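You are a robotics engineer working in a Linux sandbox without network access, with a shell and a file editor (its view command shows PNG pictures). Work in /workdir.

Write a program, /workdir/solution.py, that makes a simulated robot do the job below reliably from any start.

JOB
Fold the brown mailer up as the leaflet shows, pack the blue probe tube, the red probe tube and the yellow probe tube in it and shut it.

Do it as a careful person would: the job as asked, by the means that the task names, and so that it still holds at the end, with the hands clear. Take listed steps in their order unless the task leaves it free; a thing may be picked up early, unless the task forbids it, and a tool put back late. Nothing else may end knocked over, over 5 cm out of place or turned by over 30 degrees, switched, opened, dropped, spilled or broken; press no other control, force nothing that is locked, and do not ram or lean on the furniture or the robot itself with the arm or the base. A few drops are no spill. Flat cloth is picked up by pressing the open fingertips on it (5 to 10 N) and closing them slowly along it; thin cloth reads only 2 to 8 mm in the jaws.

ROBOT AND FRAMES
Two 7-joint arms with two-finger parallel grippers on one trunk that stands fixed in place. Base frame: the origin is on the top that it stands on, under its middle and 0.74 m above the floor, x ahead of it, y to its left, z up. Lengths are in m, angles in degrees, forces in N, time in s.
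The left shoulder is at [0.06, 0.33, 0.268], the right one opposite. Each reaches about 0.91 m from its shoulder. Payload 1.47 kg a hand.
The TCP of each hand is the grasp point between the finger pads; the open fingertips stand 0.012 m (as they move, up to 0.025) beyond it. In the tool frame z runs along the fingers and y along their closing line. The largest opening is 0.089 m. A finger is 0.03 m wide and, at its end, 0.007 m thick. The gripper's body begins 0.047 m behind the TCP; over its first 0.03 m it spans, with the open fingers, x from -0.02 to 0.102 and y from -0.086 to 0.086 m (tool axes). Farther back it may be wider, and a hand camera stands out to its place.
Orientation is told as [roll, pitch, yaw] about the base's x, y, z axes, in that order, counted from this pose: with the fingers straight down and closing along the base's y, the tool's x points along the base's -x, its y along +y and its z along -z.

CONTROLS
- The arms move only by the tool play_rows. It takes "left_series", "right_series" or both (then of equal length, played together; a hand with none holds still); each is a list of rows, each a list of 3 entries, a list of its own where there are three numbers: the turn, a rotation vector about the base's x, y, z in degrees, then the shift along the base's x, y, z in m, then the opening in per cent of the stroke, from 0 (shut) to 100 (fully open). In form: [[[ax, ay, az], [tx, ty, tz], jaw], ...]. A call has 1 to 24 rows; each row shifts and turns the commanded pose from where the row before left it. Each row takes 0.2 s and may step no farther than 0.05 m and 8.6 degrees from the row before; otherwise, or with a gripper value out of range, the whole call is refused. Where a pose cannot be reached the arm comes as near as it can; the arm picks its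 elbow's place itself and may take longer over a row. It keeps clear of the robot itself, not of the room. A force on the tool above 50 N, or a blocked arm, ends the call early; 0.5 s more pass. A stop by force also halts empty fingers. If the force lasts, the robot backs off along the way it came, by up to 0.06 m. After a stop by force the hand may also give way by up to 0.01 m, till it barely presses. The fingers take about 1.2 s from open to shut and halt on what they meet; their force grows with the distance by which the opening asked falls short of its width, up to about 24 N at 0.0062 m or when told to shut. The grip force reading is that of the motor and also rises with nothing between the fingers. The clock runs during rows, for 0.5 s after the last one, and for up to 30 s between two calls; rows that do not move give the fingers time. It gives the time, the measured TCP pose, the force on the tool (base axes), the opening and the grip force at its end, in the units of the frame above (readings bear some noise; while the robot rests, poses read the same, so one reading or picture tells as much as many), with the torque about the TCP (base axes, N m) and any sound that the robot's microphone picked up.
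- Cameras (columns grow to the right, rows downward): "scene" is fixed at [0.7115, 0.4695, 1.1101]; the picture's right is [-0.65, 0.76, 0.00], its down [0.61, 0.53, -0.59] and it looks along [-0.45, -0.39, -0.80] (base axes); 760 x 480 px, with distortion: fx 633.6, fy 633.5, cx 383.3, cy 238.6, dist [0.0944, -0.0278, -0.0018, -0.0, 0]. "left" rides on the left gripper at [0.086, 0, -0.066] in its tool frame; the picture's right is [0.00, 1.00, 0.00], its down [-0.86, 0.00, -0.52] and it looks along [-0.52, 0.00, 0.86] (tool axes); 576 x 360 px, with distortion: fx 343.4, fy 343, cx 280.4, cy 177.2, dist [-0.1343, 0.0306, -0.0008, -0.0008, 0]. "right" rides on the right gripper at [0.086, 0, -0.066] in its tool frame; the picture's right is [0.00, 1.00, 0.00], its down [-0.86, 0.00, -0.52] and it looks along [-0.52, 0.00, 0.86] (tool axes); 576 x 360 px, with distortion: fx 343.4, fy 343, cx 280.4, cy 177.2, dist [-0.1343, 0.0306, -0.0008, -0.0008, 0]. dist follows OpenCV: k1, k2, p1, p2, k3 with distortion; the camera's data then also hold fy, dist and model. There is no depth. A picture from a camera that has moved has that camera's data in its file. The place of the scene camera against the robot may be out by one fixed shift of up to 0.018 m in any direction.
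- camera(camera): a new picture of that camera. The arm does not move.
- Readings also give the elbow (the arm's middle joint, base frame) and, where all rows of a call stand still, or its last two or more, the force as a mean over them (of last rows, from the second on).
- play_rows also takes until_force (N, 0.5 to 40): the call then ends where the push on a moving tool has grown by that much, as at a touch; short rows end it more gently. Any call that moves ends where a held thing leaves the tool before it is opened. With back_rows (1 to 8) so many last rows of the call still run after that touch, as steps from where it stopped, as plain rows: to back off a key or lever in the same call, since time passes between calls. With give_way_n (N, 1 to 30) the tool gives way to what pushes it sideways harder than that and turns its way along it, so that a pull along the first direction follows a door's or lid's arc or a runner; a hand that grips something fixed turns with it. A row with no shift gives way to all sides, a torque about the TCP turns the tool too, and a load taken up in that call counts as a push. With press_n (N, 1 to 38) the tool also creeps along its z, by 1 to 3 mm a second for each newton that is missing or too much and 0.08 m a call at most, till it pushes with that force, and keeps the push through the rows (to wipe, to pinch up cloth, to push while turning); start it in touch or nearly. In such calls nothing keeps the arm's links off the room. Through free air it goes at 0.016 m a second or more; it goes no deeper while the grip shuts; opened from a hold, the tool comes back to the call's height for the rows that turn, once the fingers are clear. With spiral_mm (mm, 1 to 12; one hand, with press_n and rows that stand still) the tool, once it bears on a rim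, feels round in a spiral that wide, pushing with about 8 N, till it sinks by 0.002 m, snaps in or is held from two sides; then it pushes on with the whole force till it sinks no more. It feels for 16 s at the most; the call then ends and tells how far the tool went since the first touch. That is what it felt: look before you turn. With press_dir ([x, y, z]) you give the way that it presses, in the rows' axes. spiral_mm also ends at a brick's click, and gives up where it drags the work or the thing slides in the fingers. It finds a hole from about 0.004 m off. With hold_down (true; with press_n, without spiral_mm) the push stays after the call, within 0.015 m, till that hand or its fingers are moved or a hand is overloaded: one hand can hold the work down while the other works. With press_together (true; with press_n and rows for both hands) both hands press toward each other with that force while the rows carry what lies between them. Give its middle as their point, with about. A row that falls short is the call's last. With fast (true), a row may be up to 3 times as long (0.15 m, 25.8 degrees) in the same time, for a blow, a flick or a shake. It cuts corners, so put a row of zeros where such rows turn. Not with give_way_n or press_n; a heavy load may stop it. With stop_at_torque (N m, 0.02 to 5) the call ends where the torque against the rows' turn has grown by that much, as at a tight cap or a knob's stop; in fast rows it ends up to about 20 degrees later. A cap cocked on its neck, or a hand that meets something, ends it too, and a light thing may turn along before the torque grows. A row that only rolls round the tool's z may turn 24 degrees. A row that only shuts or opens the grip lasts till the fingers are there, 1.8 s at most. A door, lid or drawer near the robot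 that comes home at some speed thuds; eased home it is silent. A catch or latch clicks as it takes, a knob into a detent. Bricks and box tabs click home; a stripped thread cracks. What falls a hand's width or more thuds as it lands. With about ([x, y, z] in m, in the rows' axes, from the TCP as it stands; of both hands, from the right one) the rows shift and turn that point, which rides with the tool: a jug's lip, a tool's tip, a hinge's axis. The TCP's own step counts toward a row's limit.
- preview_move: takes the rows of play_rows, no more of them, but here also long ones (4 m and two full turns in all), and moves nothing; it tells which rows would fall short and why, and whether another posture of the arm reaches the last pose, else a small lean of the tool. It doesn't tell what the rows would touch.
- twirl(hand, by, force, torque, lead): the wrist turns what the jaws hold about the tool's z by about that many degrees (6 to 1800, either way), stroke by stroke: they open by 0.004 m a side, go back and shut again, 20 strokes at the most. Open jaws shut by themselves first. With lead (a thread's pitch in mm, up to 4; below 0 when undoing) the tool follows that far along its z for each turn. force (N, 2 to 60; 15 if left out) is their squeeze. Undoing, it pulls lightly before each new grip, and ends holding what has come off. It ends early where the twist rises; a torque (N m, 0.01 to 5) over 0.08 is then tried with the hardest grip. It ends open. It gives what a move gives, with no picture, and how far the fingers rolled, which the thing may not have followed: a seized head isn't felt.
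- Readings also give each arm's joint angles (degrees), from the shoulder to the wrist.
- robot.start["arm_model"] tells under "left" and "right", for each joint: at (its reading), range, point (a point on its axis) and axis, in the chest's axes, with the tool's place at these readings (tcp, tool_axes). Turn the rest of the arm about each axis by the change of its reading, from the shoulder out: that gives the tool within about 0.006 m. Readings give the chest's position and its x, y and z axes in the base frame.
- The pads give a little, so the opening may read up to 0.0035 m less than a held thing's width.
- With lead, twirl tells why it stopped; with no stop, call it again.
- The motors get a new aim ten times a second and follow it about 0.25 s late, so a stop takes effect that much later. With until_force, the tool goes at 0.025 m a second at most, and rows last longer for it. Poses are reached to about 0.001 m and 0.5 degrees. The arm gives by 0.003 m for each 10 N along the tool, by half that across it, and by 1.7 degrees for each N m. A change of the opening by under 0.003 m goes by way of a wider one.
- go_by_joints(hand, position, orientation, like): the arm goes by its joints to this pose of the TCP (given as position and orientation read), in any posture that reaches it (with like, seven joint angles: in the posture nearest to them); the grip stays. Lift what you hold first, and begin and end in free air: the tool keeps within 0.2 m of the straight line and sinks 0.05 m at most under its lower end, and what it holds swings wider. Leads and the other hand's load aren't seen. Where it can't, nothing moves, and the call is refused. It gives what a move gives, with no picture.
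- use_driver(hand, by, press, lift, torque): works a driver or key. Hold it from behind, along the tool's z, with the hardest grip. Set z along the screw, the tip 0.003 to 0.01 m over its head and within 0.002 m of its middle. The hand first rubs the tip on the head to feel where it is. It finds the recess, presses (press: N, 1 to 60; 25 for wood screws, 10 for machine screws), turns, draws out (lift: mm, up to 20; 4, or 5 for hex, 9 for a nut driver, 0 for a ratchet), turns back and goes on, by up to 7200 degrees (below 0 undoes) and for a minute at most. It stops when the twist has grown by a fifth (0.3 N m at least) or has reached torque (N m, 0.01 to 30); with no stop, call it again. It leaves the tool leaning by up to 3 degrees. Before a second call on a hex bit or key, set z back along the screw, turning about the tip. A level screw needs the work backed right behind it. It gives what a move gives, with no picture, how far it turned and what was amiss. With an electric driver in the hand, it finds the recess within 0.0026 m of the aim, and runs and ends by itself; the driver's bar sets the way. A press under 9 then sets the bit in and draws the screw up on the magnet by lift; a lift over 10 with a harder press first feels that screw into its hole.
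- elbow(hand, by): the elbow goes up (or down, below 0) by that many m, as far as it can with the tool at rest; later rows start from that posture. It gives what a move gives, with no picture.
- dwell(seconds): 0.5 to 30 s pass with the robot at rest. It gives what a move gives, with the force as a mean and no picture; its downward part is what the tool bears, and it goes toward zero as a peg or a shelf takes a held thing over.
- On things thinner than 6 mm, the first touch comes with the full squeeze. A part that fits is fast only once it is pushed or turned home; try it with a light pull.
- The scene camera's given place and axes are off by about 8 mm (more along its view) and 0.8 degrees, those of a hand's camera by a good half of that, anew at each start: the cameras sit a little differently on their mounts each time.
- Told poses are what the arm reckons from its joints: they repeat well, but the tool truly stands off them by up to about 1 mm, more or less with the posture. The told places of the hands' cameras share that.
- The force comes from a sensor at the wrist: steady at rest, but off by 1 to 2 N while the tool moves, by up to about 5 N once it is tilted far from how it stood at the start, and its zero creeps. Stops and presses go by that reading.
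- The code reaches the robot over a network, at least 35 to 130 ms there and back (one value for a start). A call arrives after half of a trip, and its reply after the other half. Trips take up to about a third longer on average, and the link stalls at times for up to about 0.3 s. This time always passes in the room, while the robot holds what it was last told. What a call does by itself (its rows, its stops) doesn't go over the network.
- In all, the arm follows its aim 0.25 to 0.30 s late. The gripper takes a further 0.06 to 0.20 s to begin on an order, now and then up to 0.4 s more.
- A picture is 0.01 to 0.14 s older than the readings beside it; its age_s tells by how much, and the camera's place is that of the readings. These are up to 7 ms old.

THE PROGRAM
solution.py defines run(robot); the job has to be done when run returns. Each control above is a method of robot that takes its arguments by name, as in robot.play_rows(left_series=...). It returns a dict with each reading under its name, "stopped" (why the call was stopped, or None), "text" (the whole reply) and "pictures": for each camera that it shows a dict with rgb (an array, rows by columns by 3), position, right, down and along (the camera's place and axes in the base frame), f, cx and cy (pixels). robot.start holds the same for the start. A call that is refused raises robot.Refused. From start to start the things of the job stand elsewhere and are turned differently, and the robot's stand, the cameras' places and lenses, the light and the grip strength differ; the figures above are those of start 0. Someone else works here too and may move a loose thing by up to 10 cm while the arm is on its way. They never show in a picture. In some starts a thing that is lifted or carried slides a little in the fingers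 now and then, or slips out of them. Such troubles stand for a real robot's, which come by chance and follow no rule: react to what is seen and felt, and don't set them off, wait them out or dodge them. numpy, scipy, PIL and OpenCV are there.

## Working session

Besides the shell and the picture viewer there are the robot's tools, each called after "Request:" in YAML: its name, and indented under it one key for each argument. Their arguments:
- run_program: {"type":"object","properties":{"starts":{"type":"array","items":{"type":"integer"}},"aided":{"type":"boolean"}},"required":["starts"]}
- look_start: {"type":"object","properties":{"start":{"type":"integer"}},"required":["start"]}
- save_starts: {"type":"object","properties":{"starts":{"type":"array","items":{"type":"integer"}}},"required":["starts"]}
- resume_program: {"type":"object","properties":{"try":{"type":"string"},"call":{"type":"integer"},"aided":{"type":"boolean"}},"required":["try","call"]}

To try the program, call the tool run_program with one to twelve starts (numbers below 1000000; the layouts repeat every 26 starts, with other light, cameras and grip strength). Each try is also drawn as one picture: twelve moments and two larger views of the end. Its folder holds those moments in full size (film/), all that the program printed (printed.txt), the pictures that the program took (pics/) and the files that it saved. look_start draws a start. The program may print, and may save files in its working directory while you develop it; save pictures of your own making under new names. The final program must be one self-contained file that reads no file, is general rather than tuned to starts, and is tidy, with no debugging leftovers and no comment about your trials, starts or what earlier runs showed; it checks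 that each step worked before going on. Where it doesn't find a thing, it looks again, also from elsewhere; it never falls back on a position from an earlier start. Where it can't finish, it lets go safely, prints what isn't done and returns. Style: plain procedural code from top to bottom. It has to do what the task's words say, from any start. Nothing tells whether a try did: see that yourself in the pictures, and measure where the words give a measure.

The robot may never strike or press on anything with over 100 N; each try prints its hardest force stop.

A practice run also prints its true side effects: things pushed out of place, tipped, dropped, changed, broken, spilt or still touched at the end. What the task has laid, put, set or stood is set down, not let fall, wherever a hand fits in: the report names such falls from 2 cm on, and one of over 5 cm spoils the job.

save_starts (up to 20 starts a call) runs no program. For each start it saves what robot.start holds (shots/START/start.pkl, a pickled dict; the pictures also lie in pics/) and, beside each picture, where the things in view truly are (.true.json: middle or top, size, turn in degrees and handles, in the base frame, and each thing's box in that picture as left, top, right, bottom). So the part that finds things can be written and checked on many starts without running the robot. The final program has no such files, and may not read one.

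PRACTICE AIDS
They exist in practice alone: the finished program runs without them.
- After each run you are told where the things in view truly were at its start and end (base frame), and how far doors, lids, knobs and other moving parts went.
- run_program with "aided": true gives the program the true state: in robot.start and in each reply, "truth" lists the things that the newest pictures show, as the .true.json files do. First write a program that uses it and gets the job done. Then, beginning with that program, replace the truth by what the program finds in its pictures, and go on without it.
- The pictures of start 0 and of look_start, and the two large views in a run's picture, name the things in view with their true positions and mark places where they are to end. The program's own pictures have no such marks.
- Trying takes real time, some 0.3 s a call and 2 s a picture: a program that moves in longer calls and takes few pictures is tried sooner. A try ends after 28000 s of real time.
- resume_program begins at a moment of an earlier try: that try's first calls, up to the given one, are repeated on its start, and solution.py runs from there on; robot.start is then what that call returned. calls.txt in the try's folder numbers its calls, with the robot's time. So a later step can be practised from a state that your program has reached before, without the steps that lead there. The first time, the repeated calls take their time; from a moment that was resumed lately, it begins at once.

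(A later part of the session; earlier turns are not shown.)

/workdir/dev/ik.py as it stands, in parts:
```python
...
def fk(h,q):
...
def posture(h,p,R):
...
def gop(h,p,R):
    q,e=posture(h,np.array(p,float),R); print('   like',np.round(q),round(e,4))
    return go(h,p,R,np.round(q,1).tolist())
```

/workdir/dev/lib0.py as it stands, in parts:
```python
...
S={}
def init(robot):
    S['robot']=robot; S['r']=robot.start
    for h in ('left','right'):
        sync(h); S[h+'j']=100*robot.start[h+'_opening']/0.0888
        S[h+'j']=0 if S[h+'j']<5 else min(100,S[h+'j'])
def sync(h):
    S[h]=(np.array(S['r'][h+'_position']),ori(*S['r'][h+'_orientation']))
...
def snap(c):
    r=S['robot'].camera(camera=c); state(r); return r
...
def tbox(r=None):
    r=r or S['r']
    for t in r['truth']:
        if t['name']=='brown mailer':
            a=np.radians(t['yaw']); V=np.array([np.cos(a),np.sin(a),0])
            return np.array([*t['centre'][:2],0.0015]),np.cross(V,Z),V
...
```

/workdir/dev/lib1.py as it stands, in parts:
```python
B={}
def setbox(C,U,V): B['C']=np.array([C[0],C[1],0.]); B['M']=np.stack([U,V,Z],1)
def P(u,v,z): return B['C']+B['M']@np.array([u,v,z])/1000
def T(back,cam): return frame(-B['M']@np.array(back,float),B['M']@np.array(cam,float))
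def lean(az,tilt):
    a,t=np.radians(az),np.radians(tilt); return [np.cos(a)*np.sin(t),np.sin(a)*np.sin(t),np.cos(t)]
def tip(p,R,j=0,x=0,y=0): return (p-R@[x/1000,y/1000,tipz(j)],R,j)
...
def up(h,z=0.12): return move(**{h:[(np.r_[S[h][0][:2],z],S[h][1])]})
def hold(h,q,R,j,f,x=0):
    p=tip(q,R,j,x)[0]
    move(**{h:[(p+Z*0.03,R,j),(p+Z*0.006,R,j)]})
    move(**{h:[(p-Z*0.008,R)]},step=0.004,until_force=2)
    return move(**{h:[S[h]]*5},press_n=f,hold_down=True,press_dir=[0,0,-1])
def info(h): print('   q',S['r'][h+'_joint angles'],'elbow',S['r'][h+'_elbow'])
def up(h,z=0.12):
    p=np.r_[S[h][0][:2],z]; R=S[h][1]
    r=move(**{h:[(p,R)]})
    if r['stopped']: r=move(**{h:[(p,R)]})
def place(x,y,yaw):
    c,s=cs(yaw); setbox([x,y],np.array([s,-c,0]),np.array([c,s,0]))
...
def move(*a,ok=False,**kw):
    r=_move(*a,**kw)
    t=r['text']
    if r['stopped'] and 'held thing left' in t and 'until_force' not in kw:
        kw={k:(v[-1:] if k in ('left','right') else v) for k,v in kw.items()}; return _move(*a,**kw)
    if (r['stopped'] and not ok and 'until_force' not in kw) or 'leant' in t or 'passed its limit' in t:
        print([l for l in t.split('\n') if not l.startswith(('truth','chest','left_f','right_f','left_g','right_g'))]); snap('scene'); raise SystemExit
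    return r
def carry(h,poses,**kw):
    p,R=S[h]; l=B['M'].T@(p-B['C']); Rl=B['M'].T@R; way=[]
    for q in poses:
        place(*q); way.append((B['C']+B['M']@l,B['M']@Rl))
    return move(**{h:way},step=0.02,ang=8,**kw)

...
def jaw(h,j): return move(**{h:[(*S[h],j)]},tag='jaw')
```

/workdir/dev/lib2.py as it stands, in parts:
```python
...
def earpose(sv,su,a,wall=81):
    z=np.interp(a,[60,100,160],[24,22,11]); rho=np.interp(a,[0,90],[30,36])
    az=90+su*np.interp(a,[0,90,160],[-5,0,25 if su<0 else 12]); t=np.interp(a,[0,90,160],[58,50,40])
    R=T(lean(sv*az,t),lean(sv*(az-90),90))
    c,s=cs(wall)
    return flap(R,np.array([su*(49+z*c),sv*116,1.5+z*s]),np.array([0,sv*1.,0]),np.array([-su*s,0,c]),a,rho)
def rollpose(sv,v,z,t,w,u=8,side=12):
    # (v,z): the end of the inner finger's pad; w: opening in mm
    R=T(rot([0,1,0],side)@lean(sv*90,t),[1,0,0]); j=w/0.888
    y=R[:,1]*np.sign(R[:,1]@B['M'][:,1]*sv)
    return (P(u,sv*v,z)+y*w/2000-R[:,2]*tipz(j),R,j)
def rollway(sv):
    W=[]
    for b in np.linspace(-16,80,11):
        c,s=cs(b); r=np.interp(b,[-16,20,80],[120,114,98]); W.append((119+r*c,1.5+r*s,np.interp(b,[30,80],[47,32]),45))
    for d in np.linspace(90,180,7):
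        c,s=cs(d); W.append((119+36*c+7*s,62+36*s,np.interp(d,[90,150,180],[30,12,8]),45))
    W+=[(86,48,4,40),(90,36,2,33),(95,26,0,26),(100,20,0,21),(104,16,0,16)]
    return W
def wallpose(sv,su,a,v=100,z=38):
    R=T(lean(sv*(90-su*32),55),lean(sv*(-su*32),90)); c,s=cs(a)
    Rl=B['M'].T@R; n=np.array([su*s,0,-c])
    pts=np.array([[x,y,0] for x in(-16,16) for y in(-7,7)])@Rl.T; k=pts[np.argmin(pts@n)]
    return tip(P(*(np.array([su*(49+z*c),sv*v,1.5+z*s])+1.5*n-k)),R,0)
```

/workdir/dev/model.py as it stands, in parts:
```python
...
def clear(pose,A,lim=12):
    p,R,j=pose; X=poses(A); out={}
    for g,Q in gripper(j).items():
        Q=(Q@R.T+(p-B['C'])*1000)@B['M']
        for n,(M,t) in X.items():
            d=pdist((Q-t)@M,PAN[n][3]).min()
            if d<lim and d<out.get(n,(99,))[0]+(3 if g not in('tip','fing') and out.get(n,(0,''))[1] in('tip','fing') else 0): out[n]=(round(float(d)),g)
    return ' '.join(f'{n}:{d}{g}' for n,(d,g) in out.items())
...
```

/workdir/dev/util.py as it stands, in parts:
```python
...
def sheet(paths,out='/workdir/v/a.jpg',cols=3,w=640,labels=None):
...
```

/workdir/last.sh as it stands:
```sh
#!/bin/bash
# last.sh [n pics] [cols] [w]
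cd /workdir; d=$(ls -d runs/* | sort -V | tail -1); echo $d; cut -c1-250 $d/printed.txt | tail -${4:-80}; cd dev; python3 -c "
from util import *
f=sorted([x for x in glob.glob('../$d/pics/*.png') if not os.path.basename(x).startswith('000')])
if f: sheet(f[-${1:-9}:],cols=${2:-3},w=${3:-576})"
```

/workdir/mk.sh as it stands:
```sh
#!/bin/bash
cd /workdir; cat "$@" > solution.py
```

View /workdir/v/a.jpg

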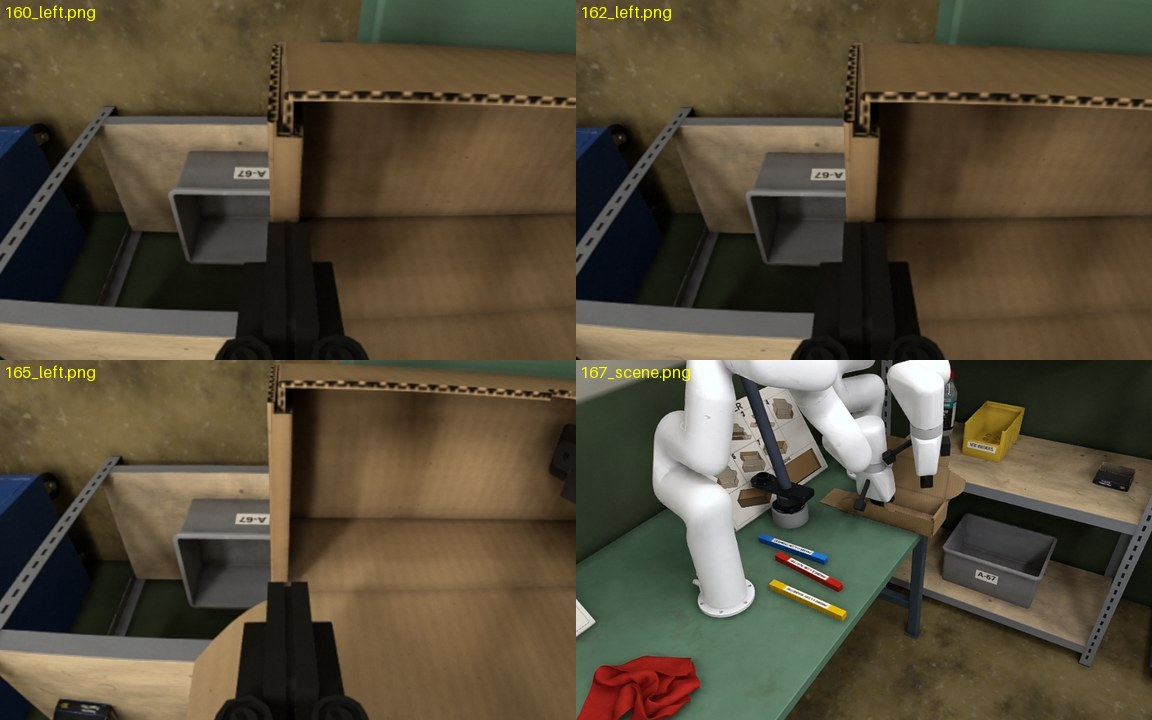

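```bash
cd /workdir; tail -5 runs/026_start5/calls.txt; cat >> dev/lib2.py <<'E'
def ear(sv,su,top=158):
    p=earpose(sv,su,-15)
    move(left=[(p[0]-p[1][:,2]*0.05+Z*0.05,p[1],0),(p[0]-p[1][:,2]*0.05,p[1],0),p]+[earpose(sv,su,a) for a in np.linspace(-10,top,16)]); snap('left')
    S['robot'].dwell(seconds=4)
    p=earpose(sv,su,90)
    move(left=[earpose(sv,su,a) for a in np.linspace(top,90,6)]+[(p[0]-p[1][:,2]*0.05+Z*0.03,p[1])]); snap('left')
def side(sv,repush=True):
    ear(sv,-1); ear(sv,1)
    for su in (1,-1):
        p=wallpose(sv,su,50); o=(p[0]+B['M'][:,1]*0.07*sv+Z*0.02,p[1])
        move(left=[o,p,wallpose(sv,su,75),wallpose(sv,su,93)],step=0.015); snap('left')
        S['robot'].dwell(seconds=2)
        move(left=[p,o])
    setbox(*tbox(snap('scene')))
    W=rollway(sv); W=[rollpose(sv,*w) for w in W]
    move(left=[rollpose(sv,230,60,30,45),rollpose(sv,265,20,30,45),rollpose(sv,262,-30,35,45),W[0]])
    for a,b in ((1,18),(18,22),(22,23)):
        move(left=W[a:b],step=0.01); snap('left')
    move(left=[rollpose(sv,110,16,0,11)]*3+[rollpose(sv,110,16,0,11)[:2]+(8.5,)]*3); snap('left')
    jaw('left',30); up('left',0.11); snap('left')
    R=T(lean(0,10),[1,0,0])
    move(left=[tip(P(0,114*sv,90),R),tip(P(0,114*sv,70),R)])
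    move(left=[tip(P(0,114*sv,58),R)],step=0.004,until_force=2)
    move(left=[S['left']]*10,press_n=20,press_dir=[0,0,-1]); snap('left')
    up('left',0.15)
E
cat > dev/e18.py <<'E'
def run(robot):
    init(robot); S['q']=2
    setbox(*tbox(snap('scene')))
    move(left=[(np.array([0.52,0.2,0.25]),S['left'][1])])
    up('right',0.13); setbox(*tbox(snap('scene')))
    Rp=T([0,0,1],[0,1,0])
    move(right=[(P(52,-40,140),Rp,40),(P(52,-40,45),Rp,40)]); jaw('right',0); snap('scene')
    for a in (0,45,90,135):
        carry('right',[(0.23,0.16,b) for b in np.linspace(a,a+45,7)]); snap('scene'); info('right')
        robot.elbow(hand='right',by=0.3)
    jaw('right',40); up('right',0.14); setbox(*tbox(snap('scene')))
    Rh=T(lean(0,10),[1,0,0])
    move(right=[(P(25,55,140),Rh,0)]); info('right')
    p=earpose(-1,-1,-15)
    gop('left',p[0]-p[1][:,2]*0.06+Z*0.1,p[1]); snap('left')
    hold('right',P(10,55,3),Rh,0,20); setbox(*tbox(snap('scene')))
    side(-1); snap('scene')
E
./mk.sh dev/lib0.py dev/ik.py dev/lib1.py dev/lib2.py dev/e18.py; ls v pics | head -30
```

```text
131 189.9 s camera
132 191.2 s play_rows
133 191.2 s camera
134 193.6 s play_rows
135 193.7 s camera
pics:

v:
a.jpg
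b.jpg
m0.jpg
m1.jpg
m2.jpg
o002.jpg
o010.jpg
```

Request:
resume_program:
  try: "runs/026_start5"
  call: 133
  aided: true

```text
start 5: the program crashed; ended at 219 s after 24 calls; force stops 0; side effects: none; picture: runs/027_start5/film.png
truly, at the start (base frame, m): brown mailer middle [0.27, 0.134, 0.002], turned 90.0 degrees; blue probe tube middle [0.093, -0.12, 0.009], turned -179.0 degrees; red probe tube middle [0.178, -0.173, 0.009], turned 173.0 degrees; yellow probe tube middle [0.231, -0.255, 0.009], turned 178.0 degrees; brown mailer front wall middle [0.348, 0.133, 0.002], turned to -0.0 degrees (shut 90.0, open 0.0); brown mailer left front ear middle [0.347, -0.004, 0.002], turned to -0.0 degrees (shut 90.0, open 0.0); brown mailer right front ear middle [0.347, 0.271, 0.002], turned to -0.0 degrees (shut 90.0, open 0.0); brown mailer left outer wall middle [0.27, -0.015, 0.002], turned to -0.0 degrees (shut 90.0, open 0.0); brown mailer left wall top middle [0.27, -0.048, 0.002], turned to 0.0 degrees (shut 90.0, open 0.0); brown mailer left inner wall middle [0.27, -0.08, 0.002], turned to 0.0 degrees (shut 90.0, open 0.0); brown mailer right outer wall middle [0.27, 0.283, 0.002], turned to -0.0 degrees (shut 90.0, open 0.0); brown mailer back wall middle [0.191, 0.134, 0.002], turned to -0.0 degrees (shut 90.0, open 0.0); brown mailer left back ear middle [0.193, -0.004, 0.002], turned to 0.0 degrees (shut 90.0, open 0.0); brown mailer right wall top middle [0.27, 0.315, 0.002], turned to 0.0 degrees (shut 90.0, open 0.0); brown mailer right inner wall middle [0.27, 0.347, 0.002], turned to 0.0 degrees (shut 90.0, open 0.0); brown mailer lid middle [0.115, 0.134, 0.002], turned to -0.0 degrees (shut 90.0, open 0.0)
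truly, at the end (base frame, m): brown mailer middle [0.221, 0.158, 0.002], turned 180.0 degrees; blue probe tube middle [0.093, -0.12, 0.009], turned -179.0 degrees; brown mailer inside top [0.221, 0.154, 0.003], turned 180.0 degrees; red probe tube middle [0.178, -0.173, 0.009], turned 173.0 degrees; yellow probe tube middle [0.231, -0.255, 0.009], turned 178.0 degrees; brown mailer right wall top middle [0.105, 0.159, 0.061], turned to 86.4 degrees (shut 90.0, open 0.0); brown mailer lid middle [0.221, 0.096, 0.107], turned to 0.8 degrees (shut 90.0, open 0.0); brown mailer right lid wing middle [0.092, 0.097, 0.107], turned to 1.4 degrees (shut 90.0, open 0.0); brown mailer right inner wall middle [0.109, 0.159, 0.032], turned to 92.9 degrees (shut 90.0, open 0.0); brown mailer right front ear middle [0.105, 0.186, 0.03], turned to 89.4 degrees (shut 90.0, open 0.0); brown mailer right outer wall middle [0.102, 0.159, 0.031], turned to 89.5 degrees (shut 90.0, open 0.0); brown mailer front wall middle [0.221, 0.207, 0.031], turned to 89.9 degrees (shut 90.0, open 0.0); brown mailer tuck flap middle [0.221, 0.088, 0.18], turned to 1.1 degrees (shut 90.0, open 0.0); brown mailer back wall middle [0.221, 0.105, 0.031], turned to 82.5 degrees (shut 90.0, open 0.0); brown mailer left lid wing middle [0.35, 0.096, 0.107], turned to 0.1 degrees (shut 90.0, open 0.0); brown mailer left front ear middle [0.359, 0.207, 0.03], turned to -0.6 degrees (shut 90.0, open 0.0)
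truly, parts that move: brown mailer front wall turns from 90 (shut) to 0 (open) degrees: -0 at the start, -0 to 89.9 on the way, 89.9 at the end; brown mailer left front ear turns from 90 (shut) to 0 (open) degrees: -0 at the start, -0.6 to -0 on the way, -0.6 at the end; brown mailer right front ear turns from 90 (shut) to 0 (open) degrees: -0 at the start, -0 to 89.4 on the way, 89.4 at the end; brown mailer left outer wall turns from 90 (shut) to 0 (open) degrees: -0 at the start, -0 to 0.1 on the way, 0.1 at the end; brown mailer left wall top turns from 90 (shut) to 0 (open) degrees: 0 at the start, 0 to 0 on the way, -0 at the end; brown mailer left inner wall turns from 90 (shut) to 0 (open) degrees: 0 at the start, 0 to 0 on the way, -0 at the end; brown mailer right outer wall turns from 90 (shut) to 0 (open) degrees: -0 at the start, -0 to 89.7 on the way, 89.5 at the end; brown mailer back wall turns from 90 (shut) to 0 (open) degrees: -0 at the start, -0 to 82.5 on the way, 82.5 at the end
     M [0.268, 0.154, 0.002] yaw 1.0 tilt 0, bw=82, fw=82, rfe=89, riw=93, row=89, rwt=86 F [-0.2, -0.1, 0.1] [0.2, -1.6, 19.4]
     M [0.268, 0.154, 0.002] yaw 1.0 tilt 0, bw=82, fw=82, rwt=86 F [-0.4, -0.6, 0.1] [-0.6, -0.4, -0.4]
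     M [0.268, 0.146, 0.002] yaw 1.0 tilt 1, bw=82, fw=90, rfe=89, riw=93, rwt=86 F [-0.3, -0.4, -0.1] [-0.4, 0.4, 1.0]
     M [0.231, 0.156, 0.002] yaw 45.0 tilt 1, bw=82, fw=90, rfe=89, riw=93, rwt=86 F [-0.3, -0.4, 0.0] [-0.3, 0.1, -0.1]
   q [62.0, 16.8, 5.4, 132.5, -4.2, 30.2, 25.6] elbow [0.1191, -0.2089, 0.5341]
     M [0.23, 0.16, 0.002] yaw 90.0 tilt 0, bw=82, fw=90, rfe=89, riw=93, rwt=86 F [-0.3, -0.6, 0.0] [-0.5, -0.2, 0.0]
   q [51.0, 23.1, 12.8, 123.2, -8.7, 33.7, -19.7] elbow [0.1531, -0.1969, 0.517]
     M [0.225, 0.161, 0.002] yaw 135.0 tilt 1, bw=82, fw=90, rfe=89, riw=93, rwt=86 F [-0.4, -0.4, 0.0] [0.0, -0.3, -0.3]
   q [44.7, 31.8, 21.3, 110.8, -16.4, 39.9, -59.1] elbow [0.1859, -0.179, 0.4909]
     M [0.221, 0.158, 0.002] yaw 180.0 tilt 0, bw=82, fw=90, rfe=89, riw=93, rwt=86 F [-0.3, -0.2, 0.1] [-0.7, -0.4, 0.1]
   q [43.7, 38.7, 28.7, 101.8, -23.7, 45.5, -96.0] elbow [0.2011, -0.1602, 0.4679]
     M [0.221, 0.158, 0.002] yaw 180.0 tilt 0, bw=82, fw=90, rfe=89, riw=93, rwt=86 F [-0.3, -0.4, 0.1] [-0.5, -0.2, -0.7]
   q [69.3, 22.4, 11.5, 103.4, -7.1, 63.8, -5.9] elbow [0.1069, -0.177, 0.5189]
   like [ 22.  48.   4.  66.  17. 121. 113.] 0.0
Traceback (most recent call last):
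  File "solution.py", line 270, in run
    gop('left',p[0]-p[1][:,2]*0.06+Z*0.1,p[1]); snap('left')
    ~~~^^^^^^^^^^^^^^^^^^^^^^^^^^^^^^^^^^^^^^^
  File "solution.py", line 151, in gop
    return go(h,p,R,np.round(q,1).tolist())
  File "solution.py", line 56, in go
    r=S['robot'].go_by_joints(hand=h,position=list(map(float,p)),orientation=eul(R).tolist(),**kw)
Refused: it found no way there; nothing moved
```

```bash
cd /workdir; ./last.sh 0 2 576 60 >/dev/null; d=$(ls -d runs/* | sort -V | tail -1); head -24 $d/printed.txt | cut -c1-200; cd dev; python3 -c "
from util import *
f=sorted(glob.glob('../$d/pics/*_scene.png'))
sheet(f[-9:],cols=3,w=600)"
```

```text
     M [0.268, 0.154, 0.002] yaw 1.0 tilt 0, bw=82, fw=82, rfe=89, riw=93, row=89, rwt=86 F [-0.2, -0.1, 0.1] [0.2, -1.6, 19.4]
     M [0.268, 0.154, 0.002] yaw 1.0 tilt 0, bw=82, fw=82, rwt=86 F [-0.4, -0.6, 0.1] [-0.6, -0.4, -0.4]
     M [0.268, 0.146, 0.002] yaw 1.0 tilt 1, bw=82, fw=90, rfe=89, riw=93, rwt=86 F [-0.3, -0.4, -0.1] [-0.4, 0.4, 1.0]
     M [0.231, 0.156, 0.002] yaw 45.0 tilt 1, bw=82, fw=90, rfe=89, riw=93, rwt=86 F [-0.3, -0.4, 0.0] [-0.3, 0.1, -0.1]
   q [62.0, 16.8, 5.4, 132.5, -4.2, 30.2, 25.6] elbow [0.1191, -0.2089, 0.5341]
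     M [0.23, 0.16, 0.002] yaw 90.0 tilt 0, bw=82, fw=90, rfe=89, riw=93, rwt=86 F [-0.3, -0.6, 0.0] [-0.5, -0.2, 0.0]
   q [51.0, 23.1, 12.8, 123.2, -8.7, 33.7, -19.7] elbow [0.1531, -0.1969, 0.517]
     M [0.225, 0.161, 0.002] yaw 135.0 tilt 1, bw=82, fw=90, rfe=89, riw=93, rwt=86 F [-0.4, -0.4, 0.0] [0.0, -0.3, -0.3]
   q [44.7, 31.8, 21.3, 110.8, -16.4, 39.9, -59.1] elbow [0.1859, -0.179, 0.4909]
     M [0.221, 0.158, 0.002] yaw 180.0 tilt 0, bw=82, fw=90, rfe=89, riw=93, rwt=86 F [-0.3, -0.2, 0.1] [-0.7, -0.4, 0.1]
   q [43.7, 38.7, 28.7, 101.8, -23.7, 45.5, -96.0] elbow [0.2011, -0.1602, 0.4679]
     M [0.221, 0.158, 0.002] yaw 180.0 tilt 0, bw=82, fw=90, rfe=89, riw=93, rwt=86 F [-0.3, -0.4, 0.1] [-0.5, -0.2, -0.7]
   q [69.3, 22.4, 11.5, 103.4, -7.1, 63.8, -5.9] elbow [0.1069, -0.177, 0.5189]
   like [ 22.  48.   4.  66.  17. 121. 113.] 0.0
Traceback (most recent call last):
  File "solution.py", line 270, in run
    gop('left',p[0]-p[1][:,2]*0.06+Z*0.1,p[1]); snap('left')
    ~~~^^^^^^^^^^^^^^^^^^^^^^^^^^^^^^^^^^^^^^^
  File "solution.py", line 151, in gop
    return go(h,p,R,np.round(q,1).tolist())
```

View /workdir/v/a.jpg

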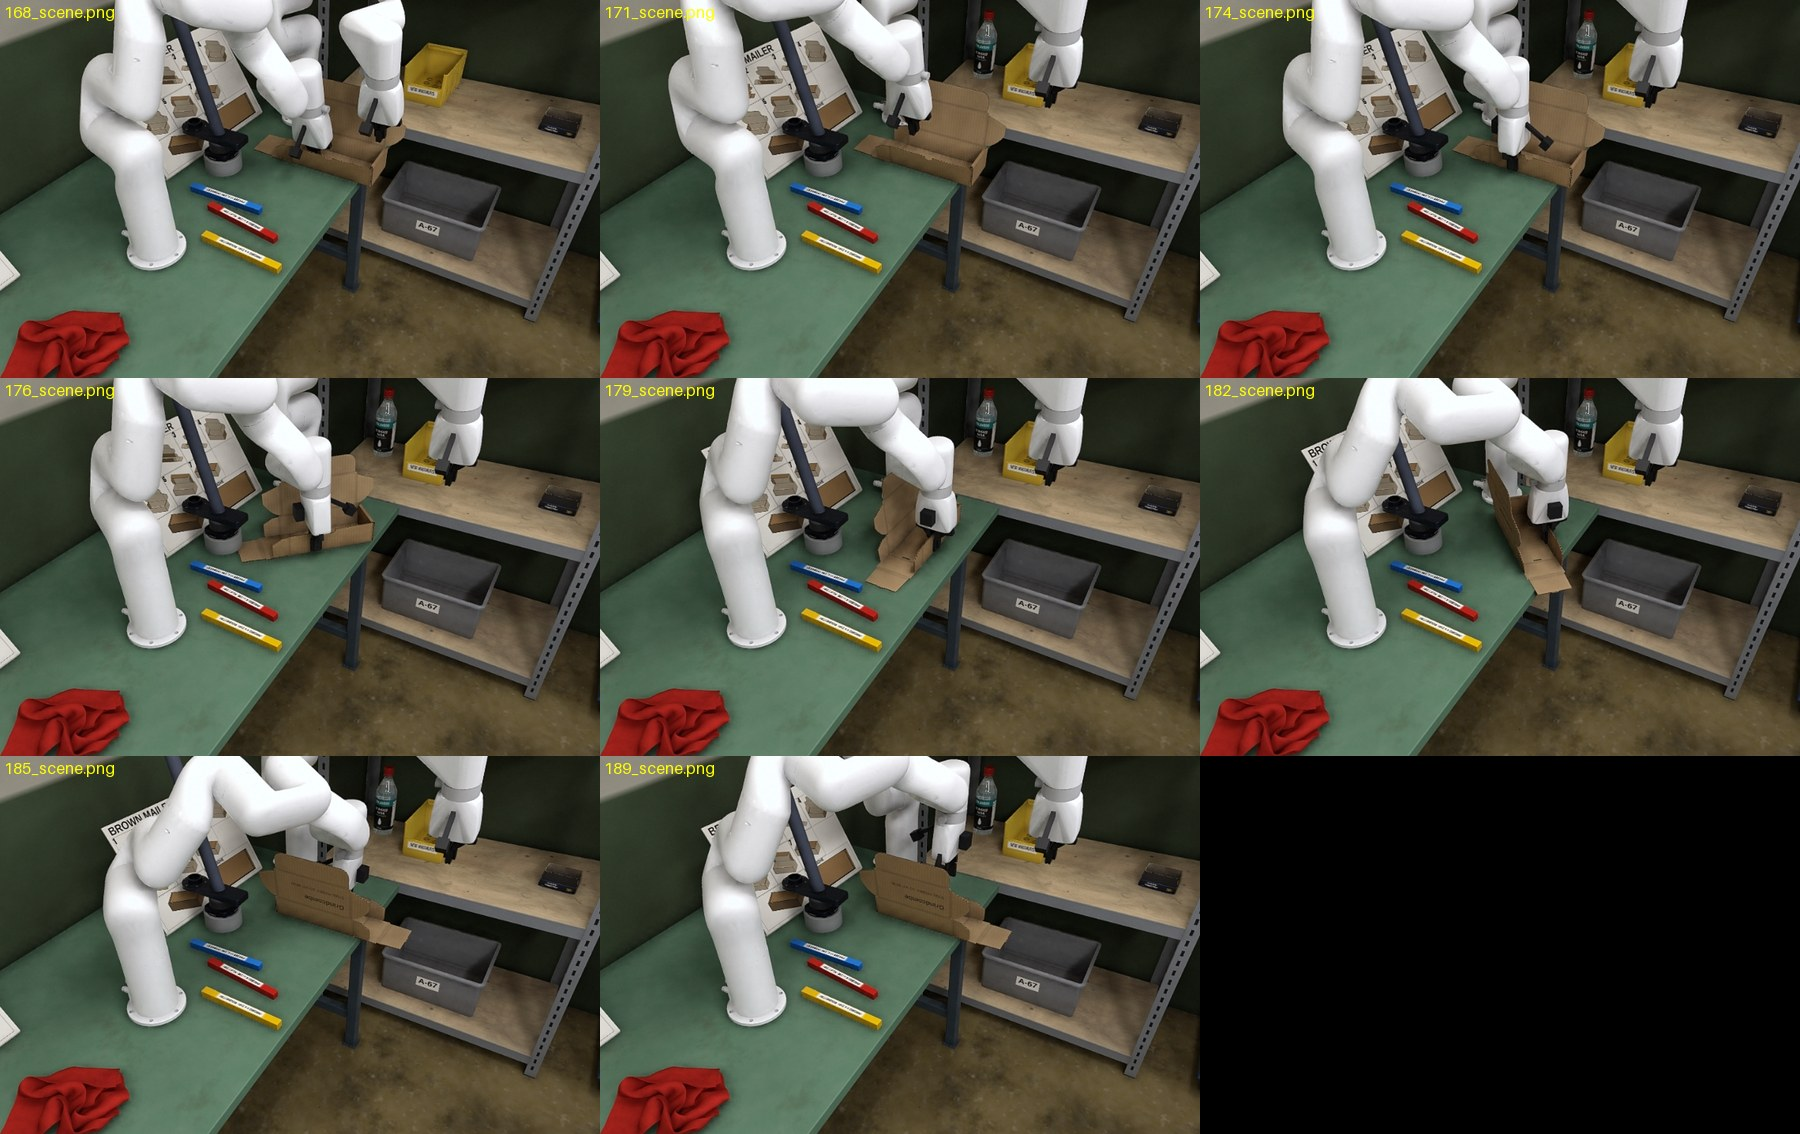

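```bash
cd /workdir; tail -8 runs/027_start5/calls.txt; cat >> dev/lib1.py <<'E'
_move2=move
def move(*a,**kw):
    r=_move2(*a,**kw)
    for h in ('left','right'):
        if kw.get(h) and np.linalg.norm(r[h+'_contact_force'])<1.5: sync(h)
    return r
E
cat > dev/e18.py <<'E'
def run(robot):
    init(robot); S['q']=2
    setbox(*tbox(snap('scene')))
    Rh=T([0,0,1],[1,0,0])
    move(right=[(P(15,58,140),Rh,0),(P(15,58,60),Rh,0)]); info('right')
    p=earpose(-1,-1,-15)
    gop('left',np.array([0.52,0.2,0.25]),Rh)
    hold('right',P(15,58,3),Rh,0,20); setbox(*tbox(snap('scene')))
    move(left=[(p[0]-p[1][:,2]*0.06+Z*0.1,p[1])]); info('left')
    side(-1); snap('scene')
E
./mk.sh dev/lib0.py dev/ik.py dev/lib1.py dev/lib2.py dev/e18.py
```

```text
149 209.6 s elbow
150 211.6 s play_rows
151 211.7 s camera
152 212.7 s elbow
153 213.9 s play_rows
154 215.3 s play_rows
155 215.4 s camera
156 218.4 s play_rows
```

Request:
resume_program:
  try: "runs/027_start5"
  call: 156
  aided: true

```text
start 5: the program ran to its end; ended at 231 s after 9 calls; force stops 1, the hardest at 50 N; side effects: mailer is still touched; picture: runs/028_start5/film.png
truly, at the start (base frame, m): brown mailer middle [0.27, 0.134, 0.002], turned 90.0 degrees; blue probe tube middle [0.093, -0.12, 0.009], turned -179.0 degrees; red probe tube middle [0.178, -0.173, 0.009], turned 173.0 degrees; yellow probe tube middle [0.231, -0.255, 0.009], turned 178.0 degrees; brown mailer front wall middle [0.348, 0.133, 0.002], turned to -0.0 degrees (shut 90.0, open 0.0); brown mailer left front ear middle [0.347, -0.004, 0.002], turned to -0.0 degrees (shut 90.0, open 0.0); brown mailer right front ear middle [0.347, 0.271, 0.002], turned to -0.0 degrees (shut 90.0, open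 0.0); brown mailer left outer wall middle [0.27, -0.015, 0.002], turned to -0.0 degrees (shut 90.0, open 0.0); brown mailer left wall top middle [0.27, -0.048, 0.002], turned to 0.0 degrees (shut 90.0, open 0.0); brown mailer left inner wall middle [0.27, -0.08, 0.002], turned to 0.0 degrees (shut 90.0, open 0.0); brown mailer right outer wall middle [0.27, 0.283, 0.002], turned to -0.0 degrees (shut 90.0, open 0.0); brown mailer back wall middle [0.191, 0.134, 0.002], turned to -0.0 degrees (shut 90.0, open 0.0); brown mailer left back ear middle [0.193, -0.004, 0.002], turned to 0.0 degrees (shut 90.0, open 0.0); brown mailer right wall top middle [0.27, 0.315, 0.002], turned to 0.0 degrees (shut 90.0, open 0.0); brown mailer right inner wall middle [0.27, 0.347, 0.002], turned to 0.0 degrees (shut 90.0, open 0.0); brown mailer lid middle [0.115, 0.134, 0.002], turned to -0.0 degrees (shut 90.0, open 0.0)
truly, at the end (base frame, m): brown mailer middle [0.222, 0.159, 0.002], turned 180.0 degrees; blue probe tube middle [0.093, -0.12, 0.009], turned -179.0 degrees; brown mailer inside top [0.222, 0.155, 0.003], turned 180.0 degrees; red probe tube middle [0.178, -0.173, 0.009], turned 173.0 degrees; yellow probe tube middle [0.231, -0.255, 0.009], turned 178.0 degrees; brown mailer right inner wall middle [0.109, 0.16, 0.032], turned to 92.9 degrees (shut 90.0, open 0.0); brown mailer right front ear middle [0.106, 0.187, 0.03], turned to 89.4 degrees (shut 90.0, open 0.0); brown mailer right outer wall middle [0.102, 0.16, 0.031], turned to 89.5 degrees (shut 90.0, open 0.0); brown mailer front wall middle [0.222, 0.208, 0.031], turned to 89.9 degrees (shut 90.0, open 0.0); brown mailer right wall top middle [0.105, 0.16, 0.061], turned to 86.4 degrees (shut 90.0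, open 0.0); brown mailer back wall middle [0.221, 0.106, 0.031], turned to 82.5 degrees (shut 90.0, open 0.0); brown mailer left lid wing middle [0.351, 0.097, 0.107], turned to 0.1 degrees (shut 90.0, open 0.0); brown mailer lid middle [0.221, 0.097, 0.107], turned to 0.8 degrees (shut 90.0, open 0.0); brown mailer right lid wing middle [0.092, 0.098, 0.107], turned to 1.4 degrees (shut 90.0, open 0.0); brown mailer left back ear middle [0.359, 0.106, 0.029], turned to -0.4 degrees (shut 90.0, open 0.0); brown mailer tuck flap middle [0.221, 0.089, 0.18], turned to 1.1 degrees (shut 90.0, open 0.0)
truly, parts that move: brown mailer front wall turns from 90 (shut) to 0 (open) degrees: -0 at the start, -0 to 89.9 on the way, 89.9 at the end; brown mailer left front ear turns from 90 (shut) to 0 (open) degrees: -0 at the start, -0.6 to -0 on the way, -0.6 at the end; brown mailer right front ear turns from 90 (shut) to 0 (open) degrees: -0 at the start, -0 to 89.4 on the way, 89.4 at the end; brown mailer left outer wall turns from 90 (shut) to 0 (open) degrees: -0 at the start, -0 to 0.1 on the way, 0.1 at the end; brown mailer left wall top turns from 90 (shut) to 0 (open) degrees: 0 at the start, 0 to 0 on the way, -0 at the end; brown mailer left inner wall turns from 90 (shut) to 0 (open) degrees: 0 at the start, 0 to 0 on the way, -0 at the end; brown mailer right outer wall turns from 90 (shut) to 0 (open) degrees: -0 at the start, -0 to 89.5 on the way, 89.5 at the end; brown mailer back wall turns from 90 (shut) to 0 (open) degrees: -0 at the start, -0 to 82.5 on the way, 82.5 at the end
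     M [0.221, 0.158, 0.002] yaw 180.0 tilt 0, bw=82, fw=90, rfe=89, riw=93, row=90, rwt=86 F [-0.3, -0.2, -0.1] [-0.5, -0.3, -0.2]
   q [67.1, 22.4, 11.8, 118.2, -7.0, 40.0, -6.6] elbow [0.112, -0.1789, 0.519]
   like [ 16.   1.   0. 112.  -0.  67. 106.] 0.0
   q [16.8, 0.6, -1.0, 112.6, 0.0, 66.5, 105.5] elbow [0.1129, 0.315, 0.5601]
     M [0.221, 0.16, 0.002] yaw 180.0 tilt 0, bw=82, fw=90, rfe=89, riw=93, row=90, rwt=86 F [-0.6, -0.5, -0.1] [-2.5, -7.1, 20.7]
[231.1]  l:[0.4316, 0.0705, 0.1657] F[-0.1, -0.5, -0.1] o0.0 ['the left upper arm leant on something, up to 14 N', 'stopped in row 8 (right hand): the force on the tool passed its limit at 50 N (the readings are from']
['time_s: 231.1', 'left_position: [0.4316, 0.0705, 0.1657]', 'left_orientation: [-57.1, 0.0, -95.2]', 'left_contact_force: [-0.1, -0.5, -0.1]', 'left_opening: 0.0', 'left_joint angles: [24.8, 47.5, -0.4, 66.4, 19.0, 120.3, 110.5]', 'left_elbow: [0.288, 0.225, 0.4271]', 'right_position: [0.1635, 0.1748, 0.0276]', 'right_orientation: [0.0, 0.3, -90.0]', 'right_contact_force: [-1.8, -0.8, 2.1]', 'right_opening: 0.0', 'right_joint angles: [68.9, 26.5, 9.7, 118.3, -7.3, 35.5, -6.5]', 'right_elbow: [0.1161, -0.1621, 0.5072]', "left joints allow a turn about the tool's z of: [10.0, -70.0]", 'the left upper arm leant on something, up to 14 N', 'stops so far: 1, the hardest at 50 N', 'stopped in row 8 (right hand): the force on the tool passed its limit at 50 N (the readings are from after the stop); the commanded pose is now the measured one']
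     M [0.222, 0.159, 0.002] yaw 180.0 tilt 0, bw=82, fw=90, rfe=89, riw=93, row=90, rwt=86 F [-0.1, -0.5, -0.1] [-1.8, -0.8, 2.1]
```

```bash
cd /workdir; d=$(ls -d runs/* | sort -V | tail -1); head -14 $d/printed.txt | cut -c1-200; cd dev; python3 -c "
from util import *
import numpy as np
im=Image.open('../start0/pics/000_scene.png')
" ; grep -l "" ../runs/0*/pics/*_right.png | head -20
```

```text
     M [0.221, 0.158, 0.002] yaw 180.0 tilt 0, bw=82, fw=90, rfe=89, riw=93, row=90, rwt=86 F [-0.3, -0.2, -0.1] [-0.5, -0.3, -0.2]
   q [67.1, 22.4, 11.8, 118.2, -7.0, 40.0, -6.6] elbow [0.112, -0.1789, 0.519]
   like [ 16.   1.   0. 112.  -0.  67. 106.] 0.0
   q [16.8, 0.6, -1.0, 112.6, 0.0, 66.5, 105.5] elbow [0.1129, 0.315, 0.5601]
     M [0.221, 0.16, 0.002] yaw 180.0 tilt 0, bw=82, fw=90, rfe=89, riw=93, row=90, rwt=86 F [-0.6, -0.5, -0.1] [-2.5, -7.1, 20.7]
[231.1]  l:[0.4316, 0.0705, 0.1657] F[-0.1, -0.5, -0.1] o0.0 ['the left upper arm leant on something, up to 14 N', 'stopped in row 8 (right hand): the force on the tool passed its limit at 50 N (the r
['time_s: 231.1', 'left_position: [0.4316, 0.0705, 0.1657]', 'left_orientation: [-57.1, 0.0, -95.2]', 'left_contact_force: [-0.1, -0.5, -0.1]', 'left_opening: 0.0', 'left_joint angles: [24.8, 47.5, -0
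     M [0.222, 0.159, 0.002] yaw 180.0 tilt 0, bw=82, fw=90, rfe=89, riw=93, row=90, rwt=86 F [-0.1, -0.5, -0.1] [-1.8, -0.8, 2.1]
../runs/003_start5/pics/000_right.png
../runs/004_start5/pics/000_right.png
../runs/004_start5/pics/011_right.png
../runs/005_start5/pics/000_right.png
../runs/006_start5/pics/000_right.png
../runs/006_start5/pics/008_right.png
../runs/006_start5/pics/010_right.png
../runs/006_start5/pics/013_right.png
../runs/006_start5/pics/016_right.png
../runs/006_start5/pics/019_right.png
../runs/006_start5/pics/022_right.png
../runs/006_start5/pics/025_right.png
../runs/006_start5/pics/028_right.png
../runs/006_start5/pics/031_right.png
../runs/006_start5/pics/034_right.png
../runs/006_start5/pics/037_right.png
../runs/006_start5/pics/040_right.png
../runs/006_start5/pics/043_right.png
../runs/006_start5/pics/045_right.png
../runs/006_start5/pics/048_right.png
```

```bash
cd /workdir/dev; cat >> model.py <<'E'
exec(open('/workdir/dev/lib2.py').read())
def chain(h,q):
    t,R,Pn,A=fk(h,q); pts=[Pn[1],Pn[2],Pn[3],Pn[3]+(Pn[4]-Pn[3])-A[4]*((Pn[4]-Pn[3])@A[4]),Pn[5],Pn[6]-A[6]*((Pn[6]-Pn[5])@A[6]),t-R[:,2]*0.05]
    return np.concatenate([np.linspace(a,b,12) for a,b in zip(pts,pts[1:])])
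def armgap(ql,qr):
    a,b=chain('left',ql),chain('right',qr); d=np.linalg.norm(a[:,None]-b[None],axis=2); i,j=np.unravel_index(d.argmin(),d.shape)
    return round(d.min(),3),i//12,j//12
E
cat > m2.py <<'E'
from model import *
print('hit',armgap([24.8,47.5,-0.4,66.4,19.0,120.3,110.5],[68.9,26.5,9.7,118.3,-7.3,35.5,-6.5]))
print('stopped by controller',armgap([31.9,-14.4,6.0,144.2,-7.9,56.7,-108.1],[75.6,19.4,-2.9,133.1,12.1,17.5,151.7]))
def side_poses(sv):
    L={'be0':earpose(sv,-1,0),'be160':earpose(sv,-1,160),'fe0':earpose(sv,1,0),'fe160':earpose(sv,1,160),'fw':wallpose(sv,1,80),'bw':wallpose(sv,-1,80)}
    W=rollway(sv); L['r0']=rollpose(sv,*W[0]); L['r1']=rollpose(sv,*W[-1]); return L
for sv,x,y,yaw,tl in ((1,.266,.153,0,10),(1,.22,.14,10,10),(-1,.22,.12,180,0),(-1,.22,.12,200,0),(-1,.22,.12,215,0),(-1,.22,.15,215,0),(-1,.29,.12,205,0),(-1,.29,.15,215,0)):
    place(x,y,yaw); h=tip(P(12,-58*sv,3),T(lean(0,tl),[1,0,0])); qr=posture('right',h[0],h[1])[0]
    out=[]
    for n,p in side_poses(sv).items():
        q,e=posture('left',p[0],p[1]); c=chain('left',q); out.append(f"{n}:{armgap(q,qr)[0]}/{armgap(q,qr)[1]} y{c[36:,1].max():.2f} q4={q[3]:.0f}"+('!' if e>1e-3 else ''))
    print(sv,x,y,yaw,*out,sep=' | ')
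E
python3 m2.py
```

```text
hit (np.float64(0.143), np.int64(0), np.int64(4))
stopped by controller (np.float64(0.14), np.int64(5), np.int64(5))
1 | 0.266 | 0.153 | 0 | be0:0.247/0 y0.29 q4=88 | be160:0.191/5 y0.22 q4=116 | fe0:0.2/1 y0.21 q4=69 | fe160:0.193/5 y0.26 q4=120 | fw:0.178/1 y0.15 q4=81 | bw:0.242/5 y0.35 q4=117 | r0:0.183/0 y0.23 q4=37 | r1:0.131/3 y0.24 q4=143
1 | 0.22 | 0.14 | 10 | be0:0.273/0 y0.32 q4=109 | be160:0.191/5 y0.24 q4=128 | fe0:0.246/0 y0.23 q4=90 | fe160:0.193/5 y0.27 q4=133 | fw:0.219/5 y0.17 q4=93 | bw:0.242/5 y0.38 q4=135 | r0:0.243/0 y0.26 q4=75 | r1:0.145/3 y0.25 q4=150
-1 | 0.22 | 0.12 | 180 | be0:0.17/0 y0.19 q4=80 | be160:0.19/5 y0.25 q4=133 | fe0:0.203/0 y0.28 q4=100 | fe160:0.193/5 y0.22 q4=124 | fw:0.218/0 y0.33 q4=128 | bw:0.16/0 y0.13 q4=86 | r0:0.187/0 y0.26 q4=76 | r1:0.112/3 y0.27 q4=160
-1 | 0.22 | 0.12 | 200 | be0:0.216/0 y0.26 q4=95 | be160:0.19/5 y0.29 q4=143 | fe0:0.235/0 y0.34 q4=118 | fe160:0.193/5 y0.27 q4=134 | fw:0.225/5 y0.40 q4=144 | bw:0.2/0 y0.19 q4=95 | r0:0.231/0 y0.34 q4=98 | r1:0.131/3 y0.30 q4=169
-1 | 0.22 | 0.12 | 215 | be0:0.245/0 y0.31 q4=108 | be160:0.19/5 y0.30 q4=152 | fe0:0.255/0 y0.41 q4=131 | fe160:0.193/5 y0.29 q4=143 | fw:0.225/5 y0.44 q4=156 | bw:0.231/0 y0.24 q4=104 | r0:0.254/0 y0.41 q4=113 | r1:0.161/3 y0.32 q4=176
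-1 | 0.22 | 0.15 | 215 | be0:0.219/0 y0.33 q4=109 | be160:0.19/5 y0.33 q4=153 | fe0:0.228/0 y0.44 q4=130 | fe160:0.193/5 y0.31 q4=144 | fw:0.225/5 y0.47 q4=154 | bw:0.208/0 y0.25 q4=107 | r0:0.227/0 y0.44 q4=111 | r1:0.152/3 y0.34 q4=178
-1 | 0.29 | 0.12 | 205 | be0:0.229/0 y0.29 q4=78 | be160:0.19/5 y0.30 q4=133 | fe0:0.266/0 y0.36 q4=105 | fe160:0.193/5 y0.28 q4=122 | fw:0.225/5 y0.41 q4=134 | bw:0.192/1 y0.21 q4=77 | r0:0.254/0 y0.37 q4=82 | r1:0.128/3 y0.28 q4=158
-1 | 0.29 | 0.15 | 215 | be0:0.234/0 y0.33 q4=89 | be160:0.19/5 y0.33 q4=139 | fe0:0.261/0 y0.44 q4=114 | fe160:0.193/5 y0.31 q4=129 | fw:0.225/5 y0.47 q4=142 | bw:0.213/0 y0.25 q4=87 | r0:0.254/0 y0.44 q4=93 | r1:0.132/3 y0.30 q4=164
```

```bash
cd /workdir/dev; cat > m2.py <<'E'
from model import *
for sv,x,y,yaw in ((-1,.225,.125,195),(-1,.225,.125,205),(-1,.30,.125,200),(1,.225,.125,0),(1,.30,.125,10)):
  for side,hv,tb,tu in ((12,58,0,0),(0,58,0,0),(0,65,8,0),(0,65,8,8 if sv>0 else -4)):
    place(x,y,yaw); h=tip(P(14,-hv*sv,3),T([np.tan(np.radians(tu)),-sv*np.tan(np.radians(tb)),1],[1,0,0])); qr=posture('right',h[0],h[1])[0]
    W=rollway(sv); out=[]
    for p in (rollpose(sv,*W[-1],u=14,side=side),rollpose(sv,*W[-6],u=14,side=side),rollpose(sv,110,70,0,26,u=14,side=side),wallpose(sv,-1,80)):
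        q,e=posture('left',p[0],p[1]); out.append(f"{armgap(q,qr)[0]}/{armgap(q,qr)[1]} q4={q[3]:.0f} el{fk('left',q)[2][3].round(2)[:2]}"+('!' if e>1e-3 else ''))
    c=chain('right',qr)
    print(sv,x,yaw,side,hv,tb,tu,*out,'mast',np.hypot(c[:,0],c[:,1]).min().round(3),clear(h,dict(fw=90,bw=90),15),sep=' | ')
E
python3 m2.py
```

```text
-1 | 0.225 | 195 | 12 | 58 | 0 | 0 | 0.124/3 q4=167 el[0.07 0.33] | 0.161/3 q4=161 el[0.04 0.34] | 0.154/3 q4=164 el[0.02 0.36] | 0.184/0 q4=92 el[0.27 0.21] | mast | 0.133 | floor:0tip lid:11body tuck:14body
-1 | 0.225 | 195 | 0 | 58 | 0 | 0 | 0.13/3 q4=161 el[0.08 0.32] | 0.16/3 q4=155 el[0.06 0.33] | 0.153/3 q4=157 el[0.04 0.34] | 0.184/0 q4=92 el[0.27 0.21] | mast | 0.133 | floor:0tip lid:11body tuck:14body
-1 | 0.225 | 195 | 0 | 65 | 8 | 0 | 0.172/3 q4=161 el[0.08 0.32] | 0.197/5 q4=155 el[0.06 0.33] | 0.193/3 q4=157 el[0.04 0.34] | 0.195/0 q4=92 el[0.27 0.21] | mast | 0.113 | floor:-1tip fw:13body lid:11body tuck:13body fe+:13body wg+:13body
-1 | 0.225 | 195 | 0 | 65 | 8 | -4 | 0.178/3 q4=161 el[0.08 0.32] | 0.197/5 q4=155 el[0.06 0.33] | 0.199/3 q4=157 el[0.04 0.34] | 0.211/0 q4=92 el[0.27 0.21] | mast | 0.12 | floor:-1tip lid:2body tuck:7body wg+:6body
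-1 | 0.225 | 205 | 12 | 58 | 0 | 0 | 0.139/3 q4=171 el[0.05 0.34] | 0.169/3 q4=166 el[0.01 0.36] | 0.166/3 q4=169 el[-0.01  0.37] | 0.205/0 q4=97 el[0.27 0.23] | mast | 0.136 | floor:0tip lid:11body tuck:14body
-1 | 0.225 | 205 | 0 | 58 | 0 | 0 | 0.14/3 q4=164 el[0.07 0.33] | 0.167/3 q4=158 el[0.04 0.34] | 0.162/3 q4=160 el[0.02 0.35] | 0.205/0 q4=97 el[0.27 0.23] | mast | 0.136 | floor:0tip lid:11body tuck:14body
-1 | 0.225 | 205 | 0 | 65 | 8 | 0 | 0.182/3 q4=164 el[0.07 0.33] | 0.197/5 q4=158 el[0.04 0.34] | 0.202/3 q4=160 el[0.02 0.35] | 0.221/0 q4=97 el[0.27 0.23] | mast | 0.12 | floor:-1tip fw:13body lid:11body tuck:13body fe+:13body wg+:13body
-1 | 0.225 | 205 | 0 | 65 | 8 | -4 | 0.188/5 q4=164 el[0.07 0.33] | 0.197/5 q4=158 el[0.04 0.34] | 0.206/5 q4=160 el[0.02 0.35] | 0.237/0 q4=97 el[0.27 0.23] | mast | 0.126 | floor:-1tip lid:2body tuck:7body wg+:6body
-1 | 0.3 | 200 | 12 | 58 | 0 | 0 | 0.123/3 q4=155 el[0.11 0.31] | 0.16/3 q4=149 el[0.09 0.32] | 0.151/3 q4=153 el[0.07 0.33] | 0.165/1 q4=70 el[0.31 0.22] | mast | 0.179 | floor:0tip lid:11body tuck:14body
-1 | 0.3 | 200 | 0 | 58 | 0 | 0 | 0.128/3 q4=149 el[0.13 0.3 ] | 0.159/3 q4=143 el[0.11 0.31] | 0.152/3 q4=146 el[0.09 0.32] | 0.165/1 q4=70 el[0.31 0.22] | mast | 0.179 | floor:0tip lid:11body tuck:14body
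-1 | 0.3 | 200 | 0 | 65 | 8 | 0 | 0.169/3 q4=149 el[0.13 0.3 ] | 0.197/5 q4=143 el[0.11 0.31] | 0.191/3 q4=146 el[0.09 0.32] | 0.192/0 q4=70 el[0.31 0.22] | mast | 0.162 | floor:-1tip fw:13body lid:11body tuck:13body fe+:13body wg+:13body
-1 | 0.3 | 200 | 0 | 65 | 8 | -4 | 0.176/3 q4=149 el[0.13 0.3 ] | 0.197/5 q4=143 el[0.11 0.31] | 0.197/3 q4=146 el[0.09 0.32] | 0.203/1 q4=70 el[0.31 0.22] | mast | 0.169 | floor:-1tip lid:2body tuck:7body wg+:6body
1 | 0.225 | 0 | 12 | 58 | 0 | 0 | 0.125/3 q4=145 el[0.12 0.27] | 0.161/3 q4=139 el[0.11 0.29] | 0.152/3 q4=142 el[0.09 0.3 ] | 0.237/5 q4=127 el[0.23 0.33] | mast | 0.136 | floor:0tip lid:11body tuck:14body
1 | 0.225 | 0 | 0 | 58 | 0 | 0 | 0.121/3 q4=153 el[0.1 0.3] | 0.155/3 q4=147 el[0.09 0.31] | 0.146/3 q4=150 el[0.07 0.32] | 0.237/5 q4=127 el[0.23 0.33] | mast | 0.136 | floor:0tip lid:11body tuck:14body
1 | 0.225 | 0 | 0 | 65 | 8 | 0 | 0.161/3 q4=153 el[0.1 0.3] | 0.195/3 q4=147 el[0.09 0.31] | 0.185/3 q4=150 el[0.07 0.32] | 0.226/0 q4=127 el[0.23 0.33] | mast | 0.121 | floor:-1tip fw:13body lid:11body tuck:13body fe-:13body wg-:13body
1 | 0.225 | 0 | 0 | 65 | 8 | 8 | 0.177/3 q4=153 el[0.1 0.3] | 0.197/5 q4=147 el[0.09 0.31] | 0.199/3 q4=150 el[0.07 0.32] | 0.257/5 q4=127 el[0.23 0.33] | mast | 0.128 | floor:-1tip fw:3body fe-:4body
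1 | 0.3 | 10 | 12 | 58 | 0 | 0 | 0.122/3 q4=134 el[0.16 0.26] | 0.16/3 q4=128 el[0.15 0.27] | 0.152/3 q4=131 el[0.14 0.28] | 0.237/5 q4=118 el[0.25 0.35] | mast | 0.185 | floor:0tip lid:11body tuck:14body
1 | 0.3 | 10 | 0 | 58 | 0 | 0 | 0.122/3 q4=142 el[0.14 0.28] | 0.156/3 q4=136 el[0.13 0.29] | 0.147/3 q4=139 el[0.11 0.3 ] | 0.237/5 q4=118 el[0.25 0.35] | mast | 0.185 | floor:0tip lid:11body tuck:14body
1 | 0.3 | 10 | 0 | 65 | 8 | 0 | 0.162/3 q4=142 el[0.14 0.28] | 0.196/3 q4=136 el[0.13 0.29] | 0.187/3 q4=139 el[0.11 0.3 ] | 0.252/5 q4=118 el[0.25 0.35] | mast | 0.167 | floor:-1tip fw:13body lid:11body tuck:13body fe-:13body wg-:13body
1 | 0.3 | 10 | 0 | 65 | 8 | 8 | 0.178/3 q4=142 el[0.14 0.28] | 0.197/5 q4=136 el[0.13 0.29] | 0.2/3 q4=139 el[0.11 0.3 ] | 0.257/5 q4=118 el[0.25 0.35] | mast | 0.178 | floor:-1tip fw:3body fe-:4body
```

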